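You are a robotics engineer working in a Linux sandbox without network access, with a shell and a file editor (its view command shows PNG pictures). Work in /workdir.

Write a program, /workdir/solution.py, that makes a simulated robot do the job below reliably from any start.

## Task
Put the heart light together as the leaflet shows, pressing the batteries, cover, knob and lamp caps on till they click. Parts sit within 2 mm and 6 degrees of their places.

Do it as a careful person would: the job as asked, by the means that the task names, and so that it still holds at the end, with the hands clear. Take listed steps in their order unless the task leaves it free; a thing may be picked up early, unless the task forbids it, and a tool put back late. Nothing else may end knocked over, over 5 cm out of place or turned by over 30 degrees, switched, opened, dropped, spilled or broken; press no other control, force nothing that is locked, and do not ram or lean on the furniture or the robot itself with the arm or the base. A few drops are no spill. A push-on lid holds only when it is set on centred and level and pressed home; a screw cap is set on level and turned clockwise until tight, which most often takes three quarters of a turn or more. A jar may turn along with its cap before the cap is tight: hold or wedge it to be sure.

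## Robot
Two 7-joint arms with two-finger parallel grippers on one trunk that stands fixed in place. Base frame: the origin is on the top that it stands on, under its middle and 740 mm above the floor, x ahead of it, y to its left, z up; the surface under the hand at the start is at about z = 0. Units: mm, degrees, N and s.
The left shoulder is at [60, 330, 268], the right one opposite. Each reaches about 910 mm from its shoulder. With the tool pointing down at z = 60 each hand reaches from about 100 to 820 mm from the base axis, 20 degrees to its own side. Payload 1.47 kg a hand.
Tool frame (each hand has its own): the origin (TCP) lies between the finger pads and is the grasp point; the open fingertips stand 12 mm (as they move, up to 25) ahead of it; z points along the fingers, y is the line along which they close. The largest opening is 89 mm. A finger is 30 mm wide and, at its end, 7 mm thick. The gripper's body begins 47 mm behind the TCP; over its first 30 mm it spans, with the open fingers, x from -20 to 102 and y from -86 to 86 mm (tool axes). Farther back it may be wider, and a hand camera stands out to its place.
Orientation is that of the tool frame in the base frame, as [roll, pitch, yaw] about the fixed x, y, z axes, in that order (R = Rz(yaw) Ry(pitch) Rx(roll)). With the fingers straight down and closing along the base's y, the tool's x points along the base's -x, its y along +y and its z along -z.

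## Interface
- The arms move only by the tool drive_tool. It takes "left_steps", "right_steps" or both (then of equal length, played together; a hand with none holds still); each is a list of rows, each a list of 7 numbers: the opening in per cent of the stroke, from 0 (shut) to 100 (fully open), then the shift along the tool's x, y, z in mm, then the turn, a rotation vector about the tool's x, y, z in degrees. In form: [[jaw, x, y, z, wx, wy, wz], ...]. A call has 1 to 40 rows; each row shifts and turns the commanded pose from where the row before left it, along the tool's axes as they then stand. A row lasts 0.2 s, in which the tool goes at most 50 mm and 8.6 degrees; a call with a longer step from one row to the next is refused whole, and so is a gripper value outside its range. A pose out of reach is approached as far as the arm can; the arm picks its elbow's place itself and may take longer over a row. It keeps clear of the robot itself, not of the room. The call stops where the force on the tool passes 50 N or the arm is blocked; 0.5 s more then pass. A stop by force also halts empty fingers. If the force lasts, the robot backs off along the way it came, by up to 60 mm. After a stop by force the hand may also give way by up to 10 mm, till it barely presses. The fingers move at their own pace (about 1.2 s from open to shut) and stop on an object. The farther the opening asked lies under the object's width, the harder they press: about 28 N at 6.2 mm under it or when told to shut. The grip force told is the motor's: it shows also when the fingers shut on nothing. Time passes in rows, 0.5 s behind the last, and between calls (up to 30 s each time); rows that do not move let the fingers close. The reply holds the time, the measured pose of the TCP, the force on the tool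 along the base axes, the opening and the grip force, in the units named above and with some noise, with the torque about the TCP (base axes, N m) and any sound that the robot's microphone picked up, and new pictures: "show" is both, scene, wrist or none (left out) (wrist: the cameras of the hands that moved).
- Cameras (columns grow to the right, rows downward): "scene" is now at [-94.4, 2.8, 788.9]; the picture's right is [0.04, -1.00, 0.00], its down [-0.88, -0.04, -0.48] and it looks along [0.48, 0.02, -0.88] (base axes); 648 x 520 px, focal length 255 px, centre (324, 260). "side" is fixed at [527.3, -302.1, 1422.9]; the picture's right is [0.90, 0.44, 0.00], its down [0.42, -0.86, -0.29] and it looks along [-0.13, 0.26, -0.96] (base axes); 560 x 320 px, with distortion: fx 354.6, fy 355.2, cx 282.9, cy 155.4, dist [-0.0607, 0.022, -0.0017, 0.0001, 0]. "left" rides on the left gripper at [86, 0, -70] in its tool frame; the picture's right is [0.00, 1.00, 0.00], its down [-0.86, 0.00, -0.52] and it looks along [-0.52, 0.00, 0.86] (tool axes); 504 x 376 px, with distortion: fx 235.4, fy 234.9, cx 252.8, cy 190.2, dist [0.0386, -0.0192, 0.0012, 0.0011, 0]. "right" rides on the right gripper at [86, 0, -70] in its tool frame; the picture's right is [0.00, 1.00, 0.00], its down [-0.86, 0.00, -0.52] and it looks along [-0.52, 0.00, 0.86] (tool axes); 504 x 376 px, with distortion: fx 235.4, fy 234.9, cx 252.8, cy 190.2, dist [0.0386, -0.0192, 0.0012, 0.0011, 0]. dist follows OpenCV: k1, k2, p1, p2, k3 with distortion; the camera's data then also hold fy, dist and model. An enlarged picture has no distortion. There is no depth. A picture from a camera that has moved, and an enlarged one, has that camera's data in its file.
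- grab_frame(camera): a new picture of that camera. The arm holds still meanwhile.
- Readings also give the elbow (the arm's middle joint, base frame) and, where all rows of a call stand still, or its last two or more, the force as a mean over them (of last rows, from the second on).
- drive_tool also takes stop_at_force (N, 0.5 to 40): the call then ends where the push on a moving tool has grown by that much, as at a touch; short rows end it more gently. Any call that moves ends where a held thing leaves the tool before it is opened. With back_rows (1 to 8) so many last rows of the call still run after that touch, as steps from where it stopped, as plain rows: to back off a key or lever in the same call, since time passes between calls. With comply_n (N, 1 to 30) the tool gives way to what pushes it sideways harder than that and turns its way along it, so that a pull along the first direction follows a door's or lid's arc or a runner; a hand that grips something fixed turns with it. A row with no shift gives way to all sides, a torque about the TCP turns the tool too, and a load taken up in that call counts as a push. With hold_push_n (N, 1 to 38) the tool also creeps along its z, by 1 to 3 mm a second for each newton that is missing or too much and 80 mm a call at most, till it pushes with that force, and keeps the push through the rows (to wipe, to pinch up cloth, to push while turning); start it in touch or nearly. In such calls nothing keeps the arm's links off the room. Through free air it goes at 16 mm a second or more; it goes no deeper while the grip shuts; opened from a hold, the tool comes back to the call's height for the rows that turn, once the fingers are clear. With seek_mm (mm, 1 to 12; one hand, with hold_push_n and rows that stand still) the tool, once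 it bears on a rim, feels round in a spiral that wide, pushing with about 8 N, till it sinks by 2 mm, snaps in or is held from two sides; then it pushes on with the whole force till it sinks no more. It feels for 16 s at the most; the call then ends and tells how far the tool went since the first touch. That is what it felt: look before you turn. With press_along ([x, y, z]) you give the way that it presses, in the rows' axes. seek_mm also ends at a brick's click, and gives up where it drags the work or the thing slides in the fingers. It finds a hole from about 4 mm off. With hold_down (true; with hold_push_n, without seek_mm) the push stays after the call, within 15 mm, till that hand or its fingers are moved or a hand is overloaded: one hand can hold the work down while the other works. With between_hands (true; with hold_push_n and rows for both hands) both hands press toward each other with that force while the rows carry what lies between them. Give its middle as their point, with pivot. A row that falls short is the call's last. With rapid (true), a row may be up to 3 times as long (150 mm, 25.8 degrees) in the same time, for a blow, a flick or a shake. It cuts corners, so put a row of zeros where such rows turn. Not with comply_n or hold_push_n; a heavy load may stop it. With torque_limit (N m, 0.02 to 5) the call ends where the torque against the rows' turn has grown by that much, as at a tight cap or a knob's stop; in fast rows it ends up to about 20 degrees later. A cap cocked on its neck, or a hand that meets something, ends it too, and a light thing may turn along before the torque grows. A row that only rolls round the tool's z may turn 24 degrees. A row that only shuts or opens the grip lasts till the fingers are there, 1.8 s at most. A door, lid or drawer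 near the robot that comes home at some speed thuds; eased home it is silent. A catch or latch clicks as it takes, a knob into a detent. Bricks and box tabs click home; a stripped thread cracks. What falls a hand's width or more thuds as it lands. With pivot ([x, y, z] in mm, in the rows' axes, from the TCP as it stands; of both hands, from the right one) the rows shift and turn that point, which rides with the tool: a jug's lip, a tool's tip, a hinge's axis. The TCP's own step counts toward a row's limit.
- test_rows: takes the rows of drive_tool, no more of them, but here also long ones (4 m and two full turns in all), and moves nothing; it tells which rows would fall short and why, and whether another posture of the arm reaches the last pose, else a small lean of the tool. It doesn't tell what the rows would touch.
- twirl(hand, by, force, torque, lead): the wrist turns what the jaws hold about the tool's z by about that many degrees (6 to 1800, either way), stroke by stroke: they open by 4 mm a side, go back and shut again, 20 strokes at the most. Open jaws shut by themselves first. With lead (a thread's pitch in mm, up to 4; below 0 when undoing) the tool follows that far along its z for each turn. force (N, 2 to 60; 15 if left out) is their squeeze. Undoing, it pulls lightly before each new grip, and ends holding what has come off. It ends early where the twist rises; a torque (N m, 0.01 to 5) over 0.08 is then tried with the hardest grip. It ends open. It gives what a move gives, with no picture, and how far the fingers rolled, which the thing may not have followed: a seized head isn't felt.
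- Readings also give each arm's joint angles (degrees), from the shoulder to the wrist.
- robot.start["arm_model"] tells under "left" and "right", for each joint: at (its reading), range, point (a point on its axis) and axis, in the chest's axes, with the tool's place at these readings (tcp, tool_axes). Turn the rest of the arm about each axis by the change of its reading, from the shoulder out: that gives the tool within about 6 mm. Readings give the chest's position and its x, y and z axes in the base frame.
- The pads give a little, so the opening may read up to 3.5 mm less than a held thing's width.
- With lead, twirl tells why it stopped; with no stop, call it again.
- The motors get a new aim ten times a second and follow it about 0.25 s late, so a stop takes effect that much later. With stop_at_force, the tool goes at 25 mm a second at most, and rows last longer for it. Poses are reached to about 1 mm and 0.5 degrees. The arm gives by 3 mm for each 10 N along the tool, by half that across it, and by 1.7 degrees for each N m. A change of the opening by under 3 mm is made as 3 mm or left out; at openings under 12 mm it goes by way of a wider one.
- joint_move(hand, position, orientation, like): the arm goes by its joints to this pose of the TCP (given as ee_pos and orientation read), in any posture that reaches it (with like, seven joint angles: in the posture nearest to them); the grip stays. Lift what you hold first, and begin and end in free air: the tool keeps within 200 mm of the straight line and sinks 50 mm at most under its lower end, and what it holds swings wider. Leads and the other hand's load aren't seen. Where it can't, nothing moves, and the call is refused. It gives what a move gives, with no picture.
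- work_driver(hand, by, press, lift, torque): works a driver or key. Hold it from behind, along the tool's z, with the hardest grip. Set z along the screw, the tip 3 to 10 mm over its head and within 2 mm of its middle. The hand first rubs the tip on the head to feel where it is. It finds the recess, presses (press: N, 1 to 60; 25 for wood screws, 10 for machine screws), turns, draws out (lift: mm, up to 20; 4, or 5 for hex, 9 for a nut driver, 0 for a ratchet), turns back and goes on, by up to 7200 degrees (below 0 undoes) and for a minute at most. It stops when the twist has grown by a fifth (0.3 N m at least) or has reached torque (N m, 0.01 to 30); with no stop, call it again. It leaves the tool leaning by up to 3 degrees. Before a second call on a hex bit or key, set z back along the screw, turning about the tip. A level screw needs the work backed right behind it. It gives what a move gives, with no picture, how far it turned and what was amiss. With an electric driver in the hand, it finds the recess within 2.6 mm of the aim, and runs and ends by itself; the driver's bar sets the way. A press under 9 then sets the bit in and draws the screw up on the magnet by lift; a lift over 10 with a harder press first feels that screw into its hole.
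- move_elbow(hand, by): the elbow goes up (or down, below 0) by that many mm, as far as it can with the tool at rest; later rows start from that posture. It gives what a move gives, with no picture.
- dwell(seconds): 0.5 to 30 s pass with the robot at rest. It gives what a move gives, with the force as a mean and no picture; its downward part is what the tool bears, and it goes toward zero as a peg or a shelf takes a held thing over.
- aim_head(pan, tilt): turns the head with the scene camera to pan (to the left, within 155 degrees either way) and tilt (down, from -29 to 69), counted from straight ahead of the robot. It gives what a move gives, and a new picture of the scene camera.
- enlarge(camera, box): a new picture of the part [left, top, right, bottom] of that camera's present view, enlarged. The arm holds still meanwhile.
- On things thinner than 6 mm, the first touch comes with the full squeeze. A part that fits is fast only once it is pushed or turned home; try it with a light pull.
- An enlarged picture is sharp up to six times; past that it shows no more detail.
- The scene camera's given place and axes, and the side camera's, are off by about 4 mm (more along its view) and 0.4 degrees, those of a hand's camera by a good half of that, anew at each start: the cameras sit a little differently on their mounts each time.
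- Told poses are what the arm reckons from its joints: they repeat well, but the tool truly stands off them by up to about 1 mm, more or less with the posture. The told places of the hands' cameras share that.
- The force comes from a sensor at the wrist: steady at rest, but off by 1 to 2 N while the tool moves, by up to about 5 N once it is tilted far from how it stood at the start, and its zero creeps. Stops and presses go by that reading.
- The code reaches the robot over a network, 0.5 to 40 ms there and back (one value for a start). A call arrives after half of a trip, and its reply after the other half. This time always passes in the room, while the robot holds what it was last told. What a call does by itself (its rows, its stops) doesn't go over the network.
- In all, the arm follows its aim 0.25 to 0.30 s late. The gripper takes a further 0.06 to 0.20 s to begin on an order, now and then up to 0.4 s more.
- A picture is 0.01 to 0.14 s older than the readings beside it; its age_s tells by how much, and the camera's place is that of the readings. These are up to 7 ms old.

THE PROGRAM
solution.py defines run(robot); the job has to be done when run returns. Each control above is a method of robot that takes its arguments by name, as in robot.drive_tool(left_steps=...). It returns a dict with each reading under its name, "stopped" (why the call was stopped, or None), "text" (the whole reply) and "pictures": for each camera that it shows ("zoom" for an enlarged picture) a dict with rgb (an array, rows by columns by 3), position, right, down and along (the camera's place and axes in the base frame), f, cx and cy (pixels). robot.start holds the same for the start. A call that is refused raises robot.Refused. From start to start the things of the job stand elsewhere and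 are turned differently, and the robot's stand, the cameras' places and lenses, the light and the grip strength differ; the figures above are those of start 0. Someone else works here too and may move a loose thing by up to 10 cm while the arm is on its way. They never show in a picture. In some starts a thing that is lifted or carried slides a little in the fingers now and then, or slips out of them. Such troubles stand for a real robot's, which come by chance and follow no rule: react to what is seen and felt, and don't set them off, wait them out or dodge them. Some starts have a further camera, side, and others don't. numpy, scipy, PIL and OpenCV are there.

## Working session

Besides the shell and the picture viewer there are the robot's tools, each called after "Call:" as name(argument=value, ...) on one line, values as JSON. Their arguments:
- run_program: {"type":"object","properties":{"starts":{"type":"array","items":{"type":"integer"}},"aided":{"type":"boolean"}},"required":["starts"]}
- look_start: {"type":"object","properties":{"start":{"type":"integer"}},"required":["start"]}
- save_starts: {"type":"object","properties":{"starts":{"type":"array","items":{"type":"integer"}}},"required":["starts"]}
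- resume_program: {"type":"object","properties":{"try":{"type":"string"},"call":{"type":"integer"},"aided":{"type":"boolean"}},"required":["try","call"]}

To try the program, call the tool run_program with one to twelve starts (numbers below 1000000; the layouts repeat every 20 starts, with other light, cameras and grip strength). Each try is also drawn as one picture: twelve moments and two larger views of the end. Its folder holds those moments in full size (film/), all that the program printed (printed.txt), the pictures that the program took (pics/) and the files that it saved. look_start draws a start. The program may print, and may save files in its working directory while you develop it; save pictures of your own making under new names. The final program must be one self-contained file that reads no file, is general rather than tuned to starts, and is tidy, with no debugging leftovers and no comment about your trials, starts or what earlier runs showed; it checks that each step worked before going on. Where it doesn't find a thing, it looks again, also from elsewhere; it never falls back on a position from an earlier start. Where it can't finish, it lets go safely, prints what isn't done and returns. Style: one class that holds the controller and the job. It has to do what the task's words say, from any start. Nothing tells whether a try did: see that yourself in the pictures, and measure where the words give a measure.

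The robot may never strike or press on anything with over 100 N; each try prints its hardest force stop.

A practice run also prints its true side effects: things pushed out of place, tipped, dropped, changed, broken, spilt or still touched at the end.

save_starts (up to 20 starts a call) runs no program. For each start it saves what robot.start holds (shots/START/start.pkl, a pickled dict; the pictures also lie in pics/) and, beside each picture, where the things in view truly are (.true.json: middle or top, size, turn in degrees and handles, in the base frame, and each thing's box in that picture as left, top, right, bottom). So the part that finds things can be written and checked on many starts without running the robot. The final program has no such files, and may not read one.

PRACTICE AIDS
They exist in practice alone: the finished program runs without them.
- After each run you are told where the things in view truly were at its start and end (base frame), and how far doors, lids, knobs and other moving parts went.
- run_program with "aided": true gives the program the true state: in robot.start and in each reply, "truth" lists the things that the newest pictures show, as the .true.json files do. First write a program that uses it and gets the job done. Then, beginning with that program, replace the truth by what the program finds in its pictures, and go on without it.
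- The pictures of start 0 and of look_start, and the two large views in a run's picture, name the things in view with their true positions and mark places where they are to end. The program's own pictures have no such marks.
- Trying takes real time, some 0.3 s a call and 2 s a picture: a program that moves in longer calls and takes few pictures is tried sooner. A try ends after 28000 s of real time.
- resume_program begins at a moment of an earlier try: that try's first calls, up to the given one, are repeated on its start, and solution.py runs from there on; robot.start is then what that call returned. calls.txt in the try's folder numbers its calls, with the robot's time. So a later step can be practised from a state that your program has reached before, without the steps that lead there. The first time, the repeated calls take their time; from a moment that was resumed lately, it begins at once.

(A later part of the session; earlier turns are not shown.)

```bash
cd /workdir && sed -n 960,1452p main.py
```

```text
        inward = unit((SHOULDERS[self.hand] - start[:3, 3]) * (1, 1, 0))
        for _ in range(10):
            force, tool = self.force() - at_rest, self.tool()
            if self.clicked or norm(force) > 42 or distance(tool, start) > 9:
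                break
            depth = min(0.3 * (46 - norm(force)), 7)
            place = self.aim[:3, 3] + depth * (0.55 * inward - UP) + 0.4 * force * (1, 1, 0)
            if not self.lean(frame(place, (start @ inv(tool) @ self.aim)[:3, :3])):
                return
        self.lean(start)

    def bed_heart(self, part, seat):
        """Checks that a heart lies flat round the lamps, and presses it down where it doesn't."""
        spots = [(side * x, y, 0) for x, y in ((17.9, -57.8), (83, 27), (62.5, 68.7)) for side in (1, -1)]
        for allowance in (1.5, 2.2, 2.8, 3.2, 3.2):
            self.travel(raised(self.aim, 150 - self.aim[2, 3]))
            self.measure_part(part, [self.measure_board()])
            faults = carry(part.pose, spots) - carry(self.board @ frame(seat), spots)
            if norm(faults[:, :2], axis=1).max() > 4:
                break
            if faults[:, 2].max() < allowance:
                return
            goal = raised(frame(carry(self.board @ frame(seat), spots[faults[:, 2].argmax()])), fingertip(0))
            goal[:3, :3] = pointing_down(bearing(goal[:3, 3] - SHOULDERS[self.hand]) - 90 * SIDES[self.hand])
            self.openings[self.hand] = 0
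            self.travel(self.above_all(goal))
            self.feel([raised(goal, -5)], 10, 2)
        raise RuntimeError('it does not lie flat round the lamps')

    def set_aside(self):
        """Stands the held part on free ground, as upright as the hand can get it."""
        self.measure_held()
        load = np.vstack(bodies_of(self.held.name, self.held.grip))
        right_here = raised(self.aim, -clearance(self.heights(), self.aim, load))
        goals = (goal for goal in self.resting_poses()[:40] if self.try_travel([self.above_all(goal)], [goal]))
        goal = next(goals, right_here)
        if self.feel([raised(goal, 6)], 5, 5):
            self.feel([raised(goal, -3)], 3, 1)
        self.release()

    def release(self):
        part = Record(name=self.held.name, pose=settled(self.held.name, self.tool() @ self.held.grip), doubt=-0.7)
        self.loose.append(part)
        opening, self.held = self.held.width + 8, None
        self.grip(opening)
        self.drive([backed(self.aim, 20)], 7)
        return part

    def let_go(self):
        """Puts down whatever is still held, and lifts the hand clear."""
        self.rise()
        if self.held:
            self.set_aside()

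    def look_round(self, name):
        self.try_travel([raised(self.aim, height - self.aim[2, 3]) for height in (190, 140)])
        if self.over_board(self.aim, margin=40):
            self.strays.add(name)
            self.take_stock(self.measure_board(), name)
        else:
            self.take_stock(self.look(self.hand), name)

    # ------------------------------------------------------------ planning

    def rank_grasps(self, part):
        """A heap of a part's grasps by their cost, each with the next check due; those tried before cost more."""
        queue = []
        for (centred, grasps), hand in product(grasps_of(part), SIDES):
            stance = posture(hand, backed(centred, 20))
            cost = stance.strain + 2 * (hand != self.hand) + 0.02 * twist(centred, self.aims[hand])
            for tried in self.tried_grasps:
                if tried.hand == hand and distance(tried.centred, centred) < 6:
                    cost += 12 * likeness(tried.centred, centred) ** 0.3 + 8 * (tilt(inv(tried.centred) @ centred) < 5)
            for grasp in grasps if stance.possible else ():
                heapq.heappush(queue, (cost + grasp.cost, len(queue), hand, grasp, 'room'))
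        return queue

    def choose_grasp(self, part, seat, leeway):
        """The cheapest grasp that is clear, within leeway, and in reach; that hand is put to work.

        A grasp that can't take the part straight to its seat costs more, as the part has to be taken again.
        """
        roomy, bare = self.heights(part), self.heights(part, bare=True)
        queue, refusals = self.rank_grasps(part), 0
        while queue and refusals < 50:
            cost, number, hand, grasp, check = heapq.heappop(queue)
            if check == 'room':
                cost += tightness(roomy, bare, raised(grasp.tool, leeway), hand_points(grasp.opening, grasp.width))
                if cost < np.inf:
                    heapq.heappush(queue, (cost, number, hand, grasp, 'seat' if grasp.direct else 'reach'))
            elif check == 'seat':
                goals = self.seat_poses(hand, as_held(part, grasp.tool, grasp.width), seat, roomy)
                cost += min(posture(hand, goals[0]).strain, 30) if goals else 50
                heapq.heappush(queue, (cost, number, hand, grasp, 'reach'))
            else:
                self.use(hand)
                ready = backed(grasp.tool, 40)
                if self.can_follow(self.route(ready), [grasp.tool, raised(grasp.tool, 10), raised(ready, 10)]):
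                    return Record(**vars(grasp), hand=hand)
                refusals += 1
                queue = sorted((cost + (arm == hand) * (3 + 60 * likeness(grasp.tool, rival.tool)), k, arm, rival, due)
                               for cost, k, arm, rival, due in queue)
        self.false_leads.append(part)
        raise RuntimeError('neither hand can get at it')

    def seat_poses(self, hand, load, seat, heights):
        """The poses of the hand that put its load on the seat, the easiest first."""
        kind, skin = KINDS[load.name], hand_points(load.width, load.width + 10)
        target = self.board @ frame(seat)
        angles = (0, 180) if kind.form == 'cover' else (0,)
        if kind.form == 'round':
            as_now = bearing(self.aims[hand][:3, 0]) - bearing((target @ inv(load.grip))[:3, 0])
            angles = as_now + np.arange(0, 360, 20)
        goals = [target @ spin(angle) @ inv(load.grip) for angle in angles]
        stances = [(posture(hand, goal), goal) for goal in goals
                   if tilt(goal) > 165 and clearance(heights, raised(goal, kind.release), skin) > 0]
        return [goal for stance, goal in sorted(stances, key=lambda pair: pair[0].strain) if stance.possible]

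    def resting_poses(self):
        """The poses of the hand that put its load down where both hands reach, the best first."""
        kind, heights = KINDS[self.held.name], self.heights()
        uneven = cv2.morphologyEx(heights, cv2.MORPH_GRADIENT, disc(1)) > 0
        room = distance_transform_edt(~uneven & (heights <= MAT_TOP))
        spots = lattice(range(170, 520, 10), range(-300, 301, 10), (0,))
        spots[:, 2] = heights[map_cells(spots)]
        stretch = np.max([abs(norm((spots - shoulder)[:, :2], axis=1) - 450) for shoulder in SHOULDERS.values()], 0)
        merit = np.minimum(room[map_cells(spots)], 130 if kind.form == 'heart' else 60) - 2 * spots[:, 2]
        merit -= 0.3 * np.maximum(stretch - 120, 0) + 0.02 * norm(spots - self.aim[:3, 3], axis=1)
        merit -= sum(15 * (norm(spots - tried.centred[:3, 3], axis=1) < 60) for tried in self.tried_grasps)
        spot = spots[merit.argmax()]
        load, skin = np.vstack(bodies_of(self.held.name, self.held.grip)), hand_points(self.held.width + 8)
        choices = []
        for heading, pitch in product(range(0, 360, 20), range(-50, 36, 5)):
            goal = frame(axes=pointing_down(heading, pitch))
            goal[:3, 3] = spot - carry(goal, self.held.grip[:3, 3])
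            goal = raised(goal, -clearance(heights, goal, load))
            drop = max(1 - clearance(heights, goal, skin), 0)
            stance, part = posture(self.hand, goal), goal @ self.held.grip
            fault = tilt(part) if tilt(part) < 32 else 60 + abs(tilt(part) - 90) + strain_to_right(part)
            if stance.possible and drop < 10:
                choices.append((fault + 3 * drop + stance.strain, raised(goal, drop)))
        return [goal for _, goal in sorted(choices, key=lambda choice: choice[0])]

    def board_bodies(self):
        fitted = [body for name, seat in self.fitted for body in bodies_of(name, frame(seat))]
        return [carry(self.board, body) for body in [SLAB] + BULBS + HOLDER + SHAFT + fitted]

    def heights(self, without=None, bare=False):
        """A map of how high everything stands, with a small margin round it; if bare, no margin and no cloths."""
        bodies = self.board_bodies() + self.walls + PLINTHS
        bodies += [body for part in self.loose if part is not without for body in bodies_of(part.name, part.pose)]
        if bare:
            return pile_up(self.ground * (self.ground < CLOTH_TOP), bodies)
        return cv2.dilate(pile_up(self.ground, bodies), disc(2))

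    def lifts(self, tools):
        """How far each pose must be raised for the hand and its load to pass well over everything."""
        heights = cv2.dilate(np.maximum(self.heights(), 36), np.ones((37, 37), np.uint8))
        load = bodies_of(self.held.name, self.held.grip) if self.held else []
        points = np.vstack([hand_points(self.held.width if self.held else self.openings[self.hand])] + load)
        return [max(10 - clearance(heights, tool, points), 0) for tool in tools]

    def above_all(self, tool):
        return raised(tool, self.lifts([tool])[0])

    def route(self, goal):
        """Poses that lead to goal over the table's things, round the robot's columns and not past the wrist's stop."""
        pivot = self.held.grip[:3, 3] if self.held else np.zeros(3)
        start, end = (np.r_[carry(tool, pivot), stance.lean, stance.heading]
                      for tool in (self.aim, goal) for stance in [posture(self.hand, tool)])
        count = int(max(norm((end - start)[:3]) / (24 if self.held else 32), norm((end - start)[3:]) / 7.5)) + 2
        tools = [frame(state[:3], turn(state[3:6]) @ pointing_down(state[6])) @ frame(-pivot)
                 for state in np.linspace(start, end, count)]
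        for column in COLUMNS:
            back, room = (247, 280) if np.allclose(column, SHOULDERS[self.hand][:2]) else (0, 200)
            away = np.array([backed(tool, back)[:2, 3] - column for tool in tools])
            gaps = norm(away, axis=1)
            shortfalls = np.maximum(np.linspace(min(gaps[0], room), min(gaps[-1], room), count) - gaps, 0)
            tools = [frame((*push, 0)) @ tool for tool, push in zip(tools, unit(away) * shortfalls[:, None])]
        return [raised(tool, lift) for tool, lift in zip(tools, maximum_filter1d(self.lifts(tools), 3))] + [goal]

    # ------------------------------------------------------------ seeing

    def camera_data(self, name):
        picture = self.robot.start['pictures'].get(name) or self.robot.grab_frame(camera=name)['pictures'][name]
        pose = frame(picture['position'], axes_from(unit(np.array(picture['along'])), 1e3 * np.array(picture['right'])))
        return Record(mount=inv(self.tool(name)) @ pose if name in SIDES else pose, f=picture['f'],
                      centre=np.array([picture['cx'], picture['cy']]), size=np.array(picture['rgb'].shape[1::-1]))

    def look(self, name, points=None):
        """An undistorted view from that camera, enlarged on the points if there are any."""
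        camera = self.cameras[name]
        pose = self.tool(name) @ camera.mount if name in SIDES else camera.mount
        middle = half = camera.size / 2
        if points is not None:
            spots = pixels(Record(pose=pose, f=camera.f, centre=camera.centre), points)
            half = half * np.clip(max(np.ptp(spots, axis=0) / camera.size), 1 / 6, 1)
            middle = np.clip((spots.min(0) + spots.max(0)) / 2, half, camera.size - half)
        box = [round(edge) for edge in np.r_[middle - half, middle + half]]
        picture = self.robot.enlarge(camera=name, box=box)['pictures']['zoom']
        return Record(camera=name, rgb=np.float32(picture['rgb']), pose=pose, f=picture['f'],
                      centre=np.array([picture['cx'], picture['cy']]) - 0.5, screens=self.screens(name))

    def look_at(self, name, pose):
        return self.look(self.hand, pose[:3, 3] + (KINDS[name].radius + 10) * unit(lattice(*[(-1, 0, 1)] * 3)))

    def screens(self, camera):
        """The bodies that block a camera's view: the leaflet, and a hand's own fingers."""
        if camera == 'scene':
            return [] if self.leaflet is None else [carry(self.leaflet, LEAFLET)]
        return [carry(self.tool(camera), body) for body in finger_bodies(self.reading[camera + '_gripper_width'])]

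    def scan_table(self):
        for side in (1, -1):
            view = self.look('scene', lattice((50, 560), (-60 * side, 620 * side), (0,)))
            self.take_stock(view, 'red heart', 'silver heart')

    def take_stock(self, view, *wanted):
        """Enters what a wide view shows into the map and the list of loose parts; hearts only if they are wanted."""
        for name in wanted:
            if KINDS[name].form == 'heart' and name not in dict(self.fitted):
                found = spot_heart(view, name, (19,) if view.camera == 'scene' else (19, 8, 40))
                if found.score > 0.45 and colour_share(name, found.pose, view) > 0.5:
                    self.loose = [part for part in self.loose if part.name != name]
                    self.loose.append(Record(name=name, pose=found.pose, doubt=-0.7))
        top = top_view(view, MAT_TOP)
        self.mask_known_things(top)
        self.map_ground(top)
        found = list(self.small_parts_in(top, self.strays.intersection(wanted)))
        in_view = np.zeros(MAP_SHAPE, np.uint8)
        in_view[top.window] = top.seen
        in_view = cv2.erode(in_view, disc(20))

        def outdated(part):
            replaced = any(distance(part.pose, new.pose) < 18 and (new.name == part.name or part.doubt >= 0)
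                           for new in found)
            return replaced or (part.doubt >= 0 and in_view[map_cells(part.pose[:3, 3])])

        self.loose = found + [part for part in self.loose if not outdated(part)]

    def small_parts_in(self, top, strays):
        """The small parts in a top view, set on what lies under them; on the board only those kinds count."""
        floor = pile_up(np.minimum(self.ground, MAT_TOP), self.board_bodies())
        levels = np.array([BOARD_TOP + 10, BOARD_TOP, MAT_TOP, 0])
        for part in spot_small_parts(top):
            if part.name == 'knob' and 'knob' in dict(self.fitted):
                part.name, part.doubt = 'white cap', part.doubt + 0.3
            places = seen_at_height(top.view, part.pose[:3, 3], levels[:, None] + KINDS[part.name].foot)
            x, y, _ = part.pose[:3, 3] = places[np.argmax(floor[map_cells(places)] >= levels)]
            in_work_area = x < self.leaflet[0, 3] + 100 and abs(y - self.board[1, 3]) < 680
            if in_work_area and (part.name in strays or not self.over_board(part.pose)):
                yield part

    def over_board(self, pose, margin=0):
        return np.all(abs((inv(self.board) @ pose)[:2, 3]) < SLAB.max(0)[:2] + margin)

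    def mask_known_things(self, top):
        """Takes the leaflet, the robot, the hearts and the board's fittings out of a top view's colours."""
        blind = [carry(self.leaflet, LEAFLET * (1, 1, 0.4))] + [lathe([(66, 0), (52, 90)], at) for at in COLUMNS]
        blind += [lathe([(40, 0), (40, 50)], shoulder - (75, 0, 0)) for shoulder in SHOULDERS.values()]
        top.seen &= ~hidden_by(top, blind + (self.board_bodies() if top.view.camera == 'scene' else []), 3)
        top.board = hidden_by(top, self.board_bodies(), 0)
        covered_up = 'red heart' if 'silver heart' in dict(self.fitted) else None
        known = [(name, self.board @ frame(seat)) for name, seat in self.fitted if name != covered_up]
        known += [(part.name, part.pose) for part in self.loose if KINDS[part.name].form == 'heart']
        for colour in top.masks:
            bodies = [body for name, pose in known if mask_name(KINDS[name].colour) == colour
                      for body in bodies_of(name, pose)]
            if colour == 'grey':
                bodies += [carry(self.board, body) for body in BULBS + HOLDER + SHAFT]
            top.masks[colour] &= top.seen & ~hidden_by(top, bodies, 2)

    def map_ground(self, top):
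        """Notes where the bare table, the mats and the cloths are; small gaps take the nearest height."""
        masks = top.masks
        cloth = opened(closed(masks['red'] | masks['orange'] | masks['yellow'], 4), 24)
        mat = opened(masks['mat'] | masks['navy'], 4)
        heights = np.where(cloth, CLOTH_TOP, MAT_TOP * mat)
        gaps, nearest = distance_transform_edt(~(cloth | mat | opened(masks['table'], 2)), return_indices=True)
        self.ground[top.window] = np.where(top.seen & (gaps < 30), heights[tuple(nearest)], self.ground[top.window])

    def forget(self, part):
        kind = KINDS[part.name]
        reach = kind.radius if kind.form == 'cover' else 10
        self.loose = [other for other in self.loose
                      if KINDS[other.name].form != kind.form or distance(other.pose, part.pose) > reach]

    def board_outlines(self):
        names = dict(self.fitted)
        white = (HOLDER if 'cover' not in names else []) + (SHAFT if 'knob' not in names else [])
        white += BULBS if 'red heart' not in names else []
        outlines = [feature('navy', [SLAB])] + ([feature('white', white)] if white else [])
        return outlines + [feature(KINDS[name].colour, bodies_of(name, frame(seat)))
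                           for name, seat in self.fitted if name in ('cover', 'knob', 'yellow cap')]

    def find_board(self, view, slack=(9, 9, 0.1, 0.05, 0.05, 9)):
        poses = search_shape(top_view(view, BOARD_TOP), 'navy', [SLAB], [SLAB * 1.12], range(0, 180, 5), 2)
        guesses = [on_table(pose) @ spin(angle) for pose in poses for angle in range(0, 360, 90)]
        guesses += [] if self.board is None else [self.board]
        return best_of(fit([view], self.board_outlines(), guess, slack, (12, 8, 5, 3, 2, 1)) for guess in guesses)

    def find_board_from_head(self):
        found = self.find_board(self.look('scene', lattice((50, 620), (-450, 400), (0,))))
        if found.score < 0.25:
            raise RuntimeError('the lamp board is not to be seen')
        self.board = on_table(found.pose)

    def measure_board(self):
        """Measures the board anew, looking wider if it has been moved; returns the hand camera's view."""
        view = self.look(self.hand)
        load = bodies_of(self.held.name, self.tool() @ self.held.grip) if self.held else []
        screened = Record(**{**vars(view), 'screens': view.screens + load})
        found = fit([screened], self.board_outlines(), self.board, (4, 4, 0.05, 0.02, 0.02, 2))
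        if found.score < 0.65:
            found = best_of([found, self.find_board(screened)])
        if found.score > 0.45:
            self.board = on_table(found.pose)
        else:
            self.park()
            self.find_board_from_head()
        return view

    def board_lookouts(self):
        middle = self.board[:3, 3] + 150 * UP
        headings = bearing(middle - SHOULDERS[self.hand]) + SIDES[self.hand] * np.array([100, -15, -130])
        return [frame(middle, pointing_down(heading)) @ frame((25, 0, 0)) for heading in headings]

    def calibrate(self):
        """Finds how the camera truly sits on the working hand, from views of the board from three sides."""
        for needed in (3, 3, 2):
            views = [self.look(self.hand) for tool in self.board_lookouts() if self.try_travel([self.above_all(tool)])]
            sightings = [self.find_board(view, (9, 9, 6, 1, 1, 9)) for view in views]
            if len(views) >= needed and min(seen.score for seen in sightings) > 0.65:
                result = reconcile(views, sightings)
                if result.agreed:
                    self.cameras[self.hand].mount = self.cameras[self.hand].mount @ result.trim
                    self.board = result.board
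                    return
            self.park()
            self.find_board_from_head()
        raise RuntimeError('the lamp board cannot be measured')

    def measure_part(self, part, views):
        """Sets a loose part's pose from close views, having made sure that it is that part."""
        found = fit_part(part.name, part.pose, views)
        witnesses = views if found.score > 0.75 else views[-1:] if found.score > 0.4 else []
        genuine = any(found.score + colour_share(part.name, found.pose, view) > 1.28 for view in witnesses)
        if genuine and part.name == 'knob' and found.score < 0.85:
            genuine = fit_part('white cap', found.pose, views[:1]).score < found.score + 0.1
        if not genuine or any(distance(found.pose, self.board @ frame(seat)) < 4
                              for name, seat in self.fitted if name == part.name):
            self.false_leads.append(part)
            self.forget(part)
            raise RuntimeError('it is not where it was seen')
        backward = part.name == 'battery' and nub_ahead(views, found.pose) < 0
        part.pose = settled(part.name, grounded(part.name, found.pose) @ spin(180 * backward))
        return found

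    def measure_held(self):
        """Checks how the held part lies in the fingers; it can only have slid along the pads."""
        kind, tool = KINDS[self.held.name], self.tool()
        expected = tool @ self.held.grip
        views = [self.look_at(self.held.name, expected)]
        found = fit(views, [kind.outline], expected, (0.4, 1, 0.2, 0.5, 0.5, 1.5), (2, 1, 0.6), tool[:3, :3])
        slid = best_of(fit(views, [kind.outline], tool @ frame(shift) @ self.held.grip, (5, 1, 5, 1.5, 10, 1.5),
                           (6, 4, 2, 1, 0.6), tool[:3, :3]) for shift in ((0, 0, 0), (5, 0, 0), (-5, 0, 0), (0, 0, 5)))
        if slid.score > found.score + 0.08:
            found = slid
        if found.score > 0.3:
            flip = kind.form == 'battery' and nub_ahead(views, found.pose) < 0
            self.held.grip = inv(tool) @ settled(self.held.name, found.pose @ spin(180 * flip), -tool[:3, 2])
        return found

    # ------------------------------------------------------------ moving

    @property
    def aim(self):
        """The pose that the working hand was last told."""
        return self.aims[self.hand]

    def tool(self, hand=None):
        hand = hand or self.hand
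        axes = Rotation.from_euler('xyz', self.reading[hand + '_orientation'], degrees=True).as_matrix()
        return frame(self.reading[hand + '_ee_pos'], axes)

    def force(self):
        return np.array(self.reading[self.hand + '_ft_force'])

    def rows(self, poses):
        jaw = min(100 * self.openings[self.hand] / FULL_OPENING, 100)
        steps = [inv(before) @ after for before, after in zip([self.aim] + poses, poses)]
        return {self.hand + '_steps': [np.r_[jaw, step[:3, 3], turn_of(step)].tolist() for step in steps]}

    def can_follow(self, route, onward=()):
        poses = route[:-1:len(route) // 34 + 1] + route[-1:] + list(onward)
        return 'fall short' not in self.robot.test_rows(**self.rows(poses))['text']

    def play(self, poses, **options):
        """Sends one row for each pose; tells whether nothing stopped the hand."""
        self.reading = self.robot.drive_tool(**self.rows(poses), **options)
        self.aims[self.hand] = self.tool() if self.reading['stopped'] else poses[-1]
        self.clicked |= any(sound in str(self.reading.get('heard')) for sound in ('snap', 'click'))
        return not self.reading['stopped']

    def drive(self, goals, pace, **options):
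        """Drives the working hand through these poses by pace a row; tells whether nothing stopped it."""
        poses = []
        for start, goal in zip([self.aim] + goals, goals):
            count = int(max(distance(start, goal) / pace, twist(start, goal) / min(8.4, pace))) + 1
            poses += [between(start, goal, (k + 1) / count) for k in range(count)]
        for first in range(0, len(poses), 40):
            free = self.play(poses[first:first + 40], **options)
            self.track_aim()
            self.check_load()
            if not free:
                return False
        return True

    def track_aim(self):
        """The robot doesn't tell what its rows add up to: that is estimated from where the hand comes to rest."""
        tool = self.tool()
        lost = distance(tool, self.aim) > 1.3 or twist(tool, self.aim) > 0.9
        self.aims[self.hand] = tool if lost else between(self.aim, tool, 0.3)

    def check_load(self):
        """Fingers that have got to the opening asked hold nothing."""
        if self.held and self.reading[self.hand + '_gripper_width'] < self.openings[self.hand] + 1.5:
            self.held = None
            raise RuntimeError('it slipped out of the fingers')

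    def move(self, goals, pace=40):
        if not self.drive(goals, pace) or distance(self.aim, goals[-1]) > 12:
            raise RuntimeError('the arm was stopped on its way')

    def feel(self, goals, force, pace):
        """Moves till the push on the hand has grown by force; tells whether the way was free."""
        return self.drive(goals, pace, stop_at_force=force)

    def lean(self, goal):
        """Changes the aim while the hand bears on something, so that the arm flexes by the difference."""
        return self.play([between(self.aim, goal, share) for share in (0.25, 0.5, 0.75, 1, 1, 1)])

    def grip(self, opening):
        self.openings[self.hand] = opening
        self.play([self.aim] * 3)

    def rise(self):
        """Draws the hand back along its fingers till it is above everything."""
        self.drive([backed(self.aim, self.lifts([self.aim])[0] / max(-self.aim[2, 2], 0.8))], 12)

    def travel(self, goal):
        self.move(self.route(goal) + [goal])
        self.raise_elbow()

    def raise_elbow(self):
        """The elbow sags sideways over long moves; this keeps it up and off the room."""
        shoulder = SHOULDERS[self.hand]
        sideways = unit(np.cross(UP, backed(self.aim, 247)[:3, 3] - shoulder))
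        if abs((self.reading[self.hand + '_elbow'] - shoulder) @ sideways) > 130:
            self.reading = self.robot.move_elbow(hand=self.hand, by=300)

    def try_travel(self, goals, onward=()):
        """Travels to the first of these poses that the arm can reach and go onward from; tells if there was one."""
        for goal in goals:
            if posture(self.hand, goal).possible and self.can_follow(self.route(goal), onward):
                self.travel(goal)
                return True
        return False

    def unfold(self):
        """Lifts the hand away from the leaflet and parks it with the elbow up and the wrist straight."""
        high = self.aim.copy()
        high[0, 3], high[2, 3] = np.clip(high[0, 3], 300, 400), 370
        self.drive([high], 40)
        goal = lookout(self.hand, *PARKING)
        self.reading = self.robot.joint_move(hand=self.hand, position=goal[:3, 3].tolist(),
                                             orientation=[180, 0, float(bearing(goal[:3, 0]))],
                                             like=[-PARKING[0], -15, 0, 115, 0, 80, 0])
        self.aims[self.hand] = self.tool()

    def park(self):
        goal = lookout(self.hand, *PARKING)
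        if distance(self.aim, goal) > 20 and not self.try_travel([goal]):
            self.unfold()

    def use(self, hand):
        if hand != self.hand:
            self.park()
            self.hand = hand


def run(robot):
    HeartLight(robot).assemble()
```

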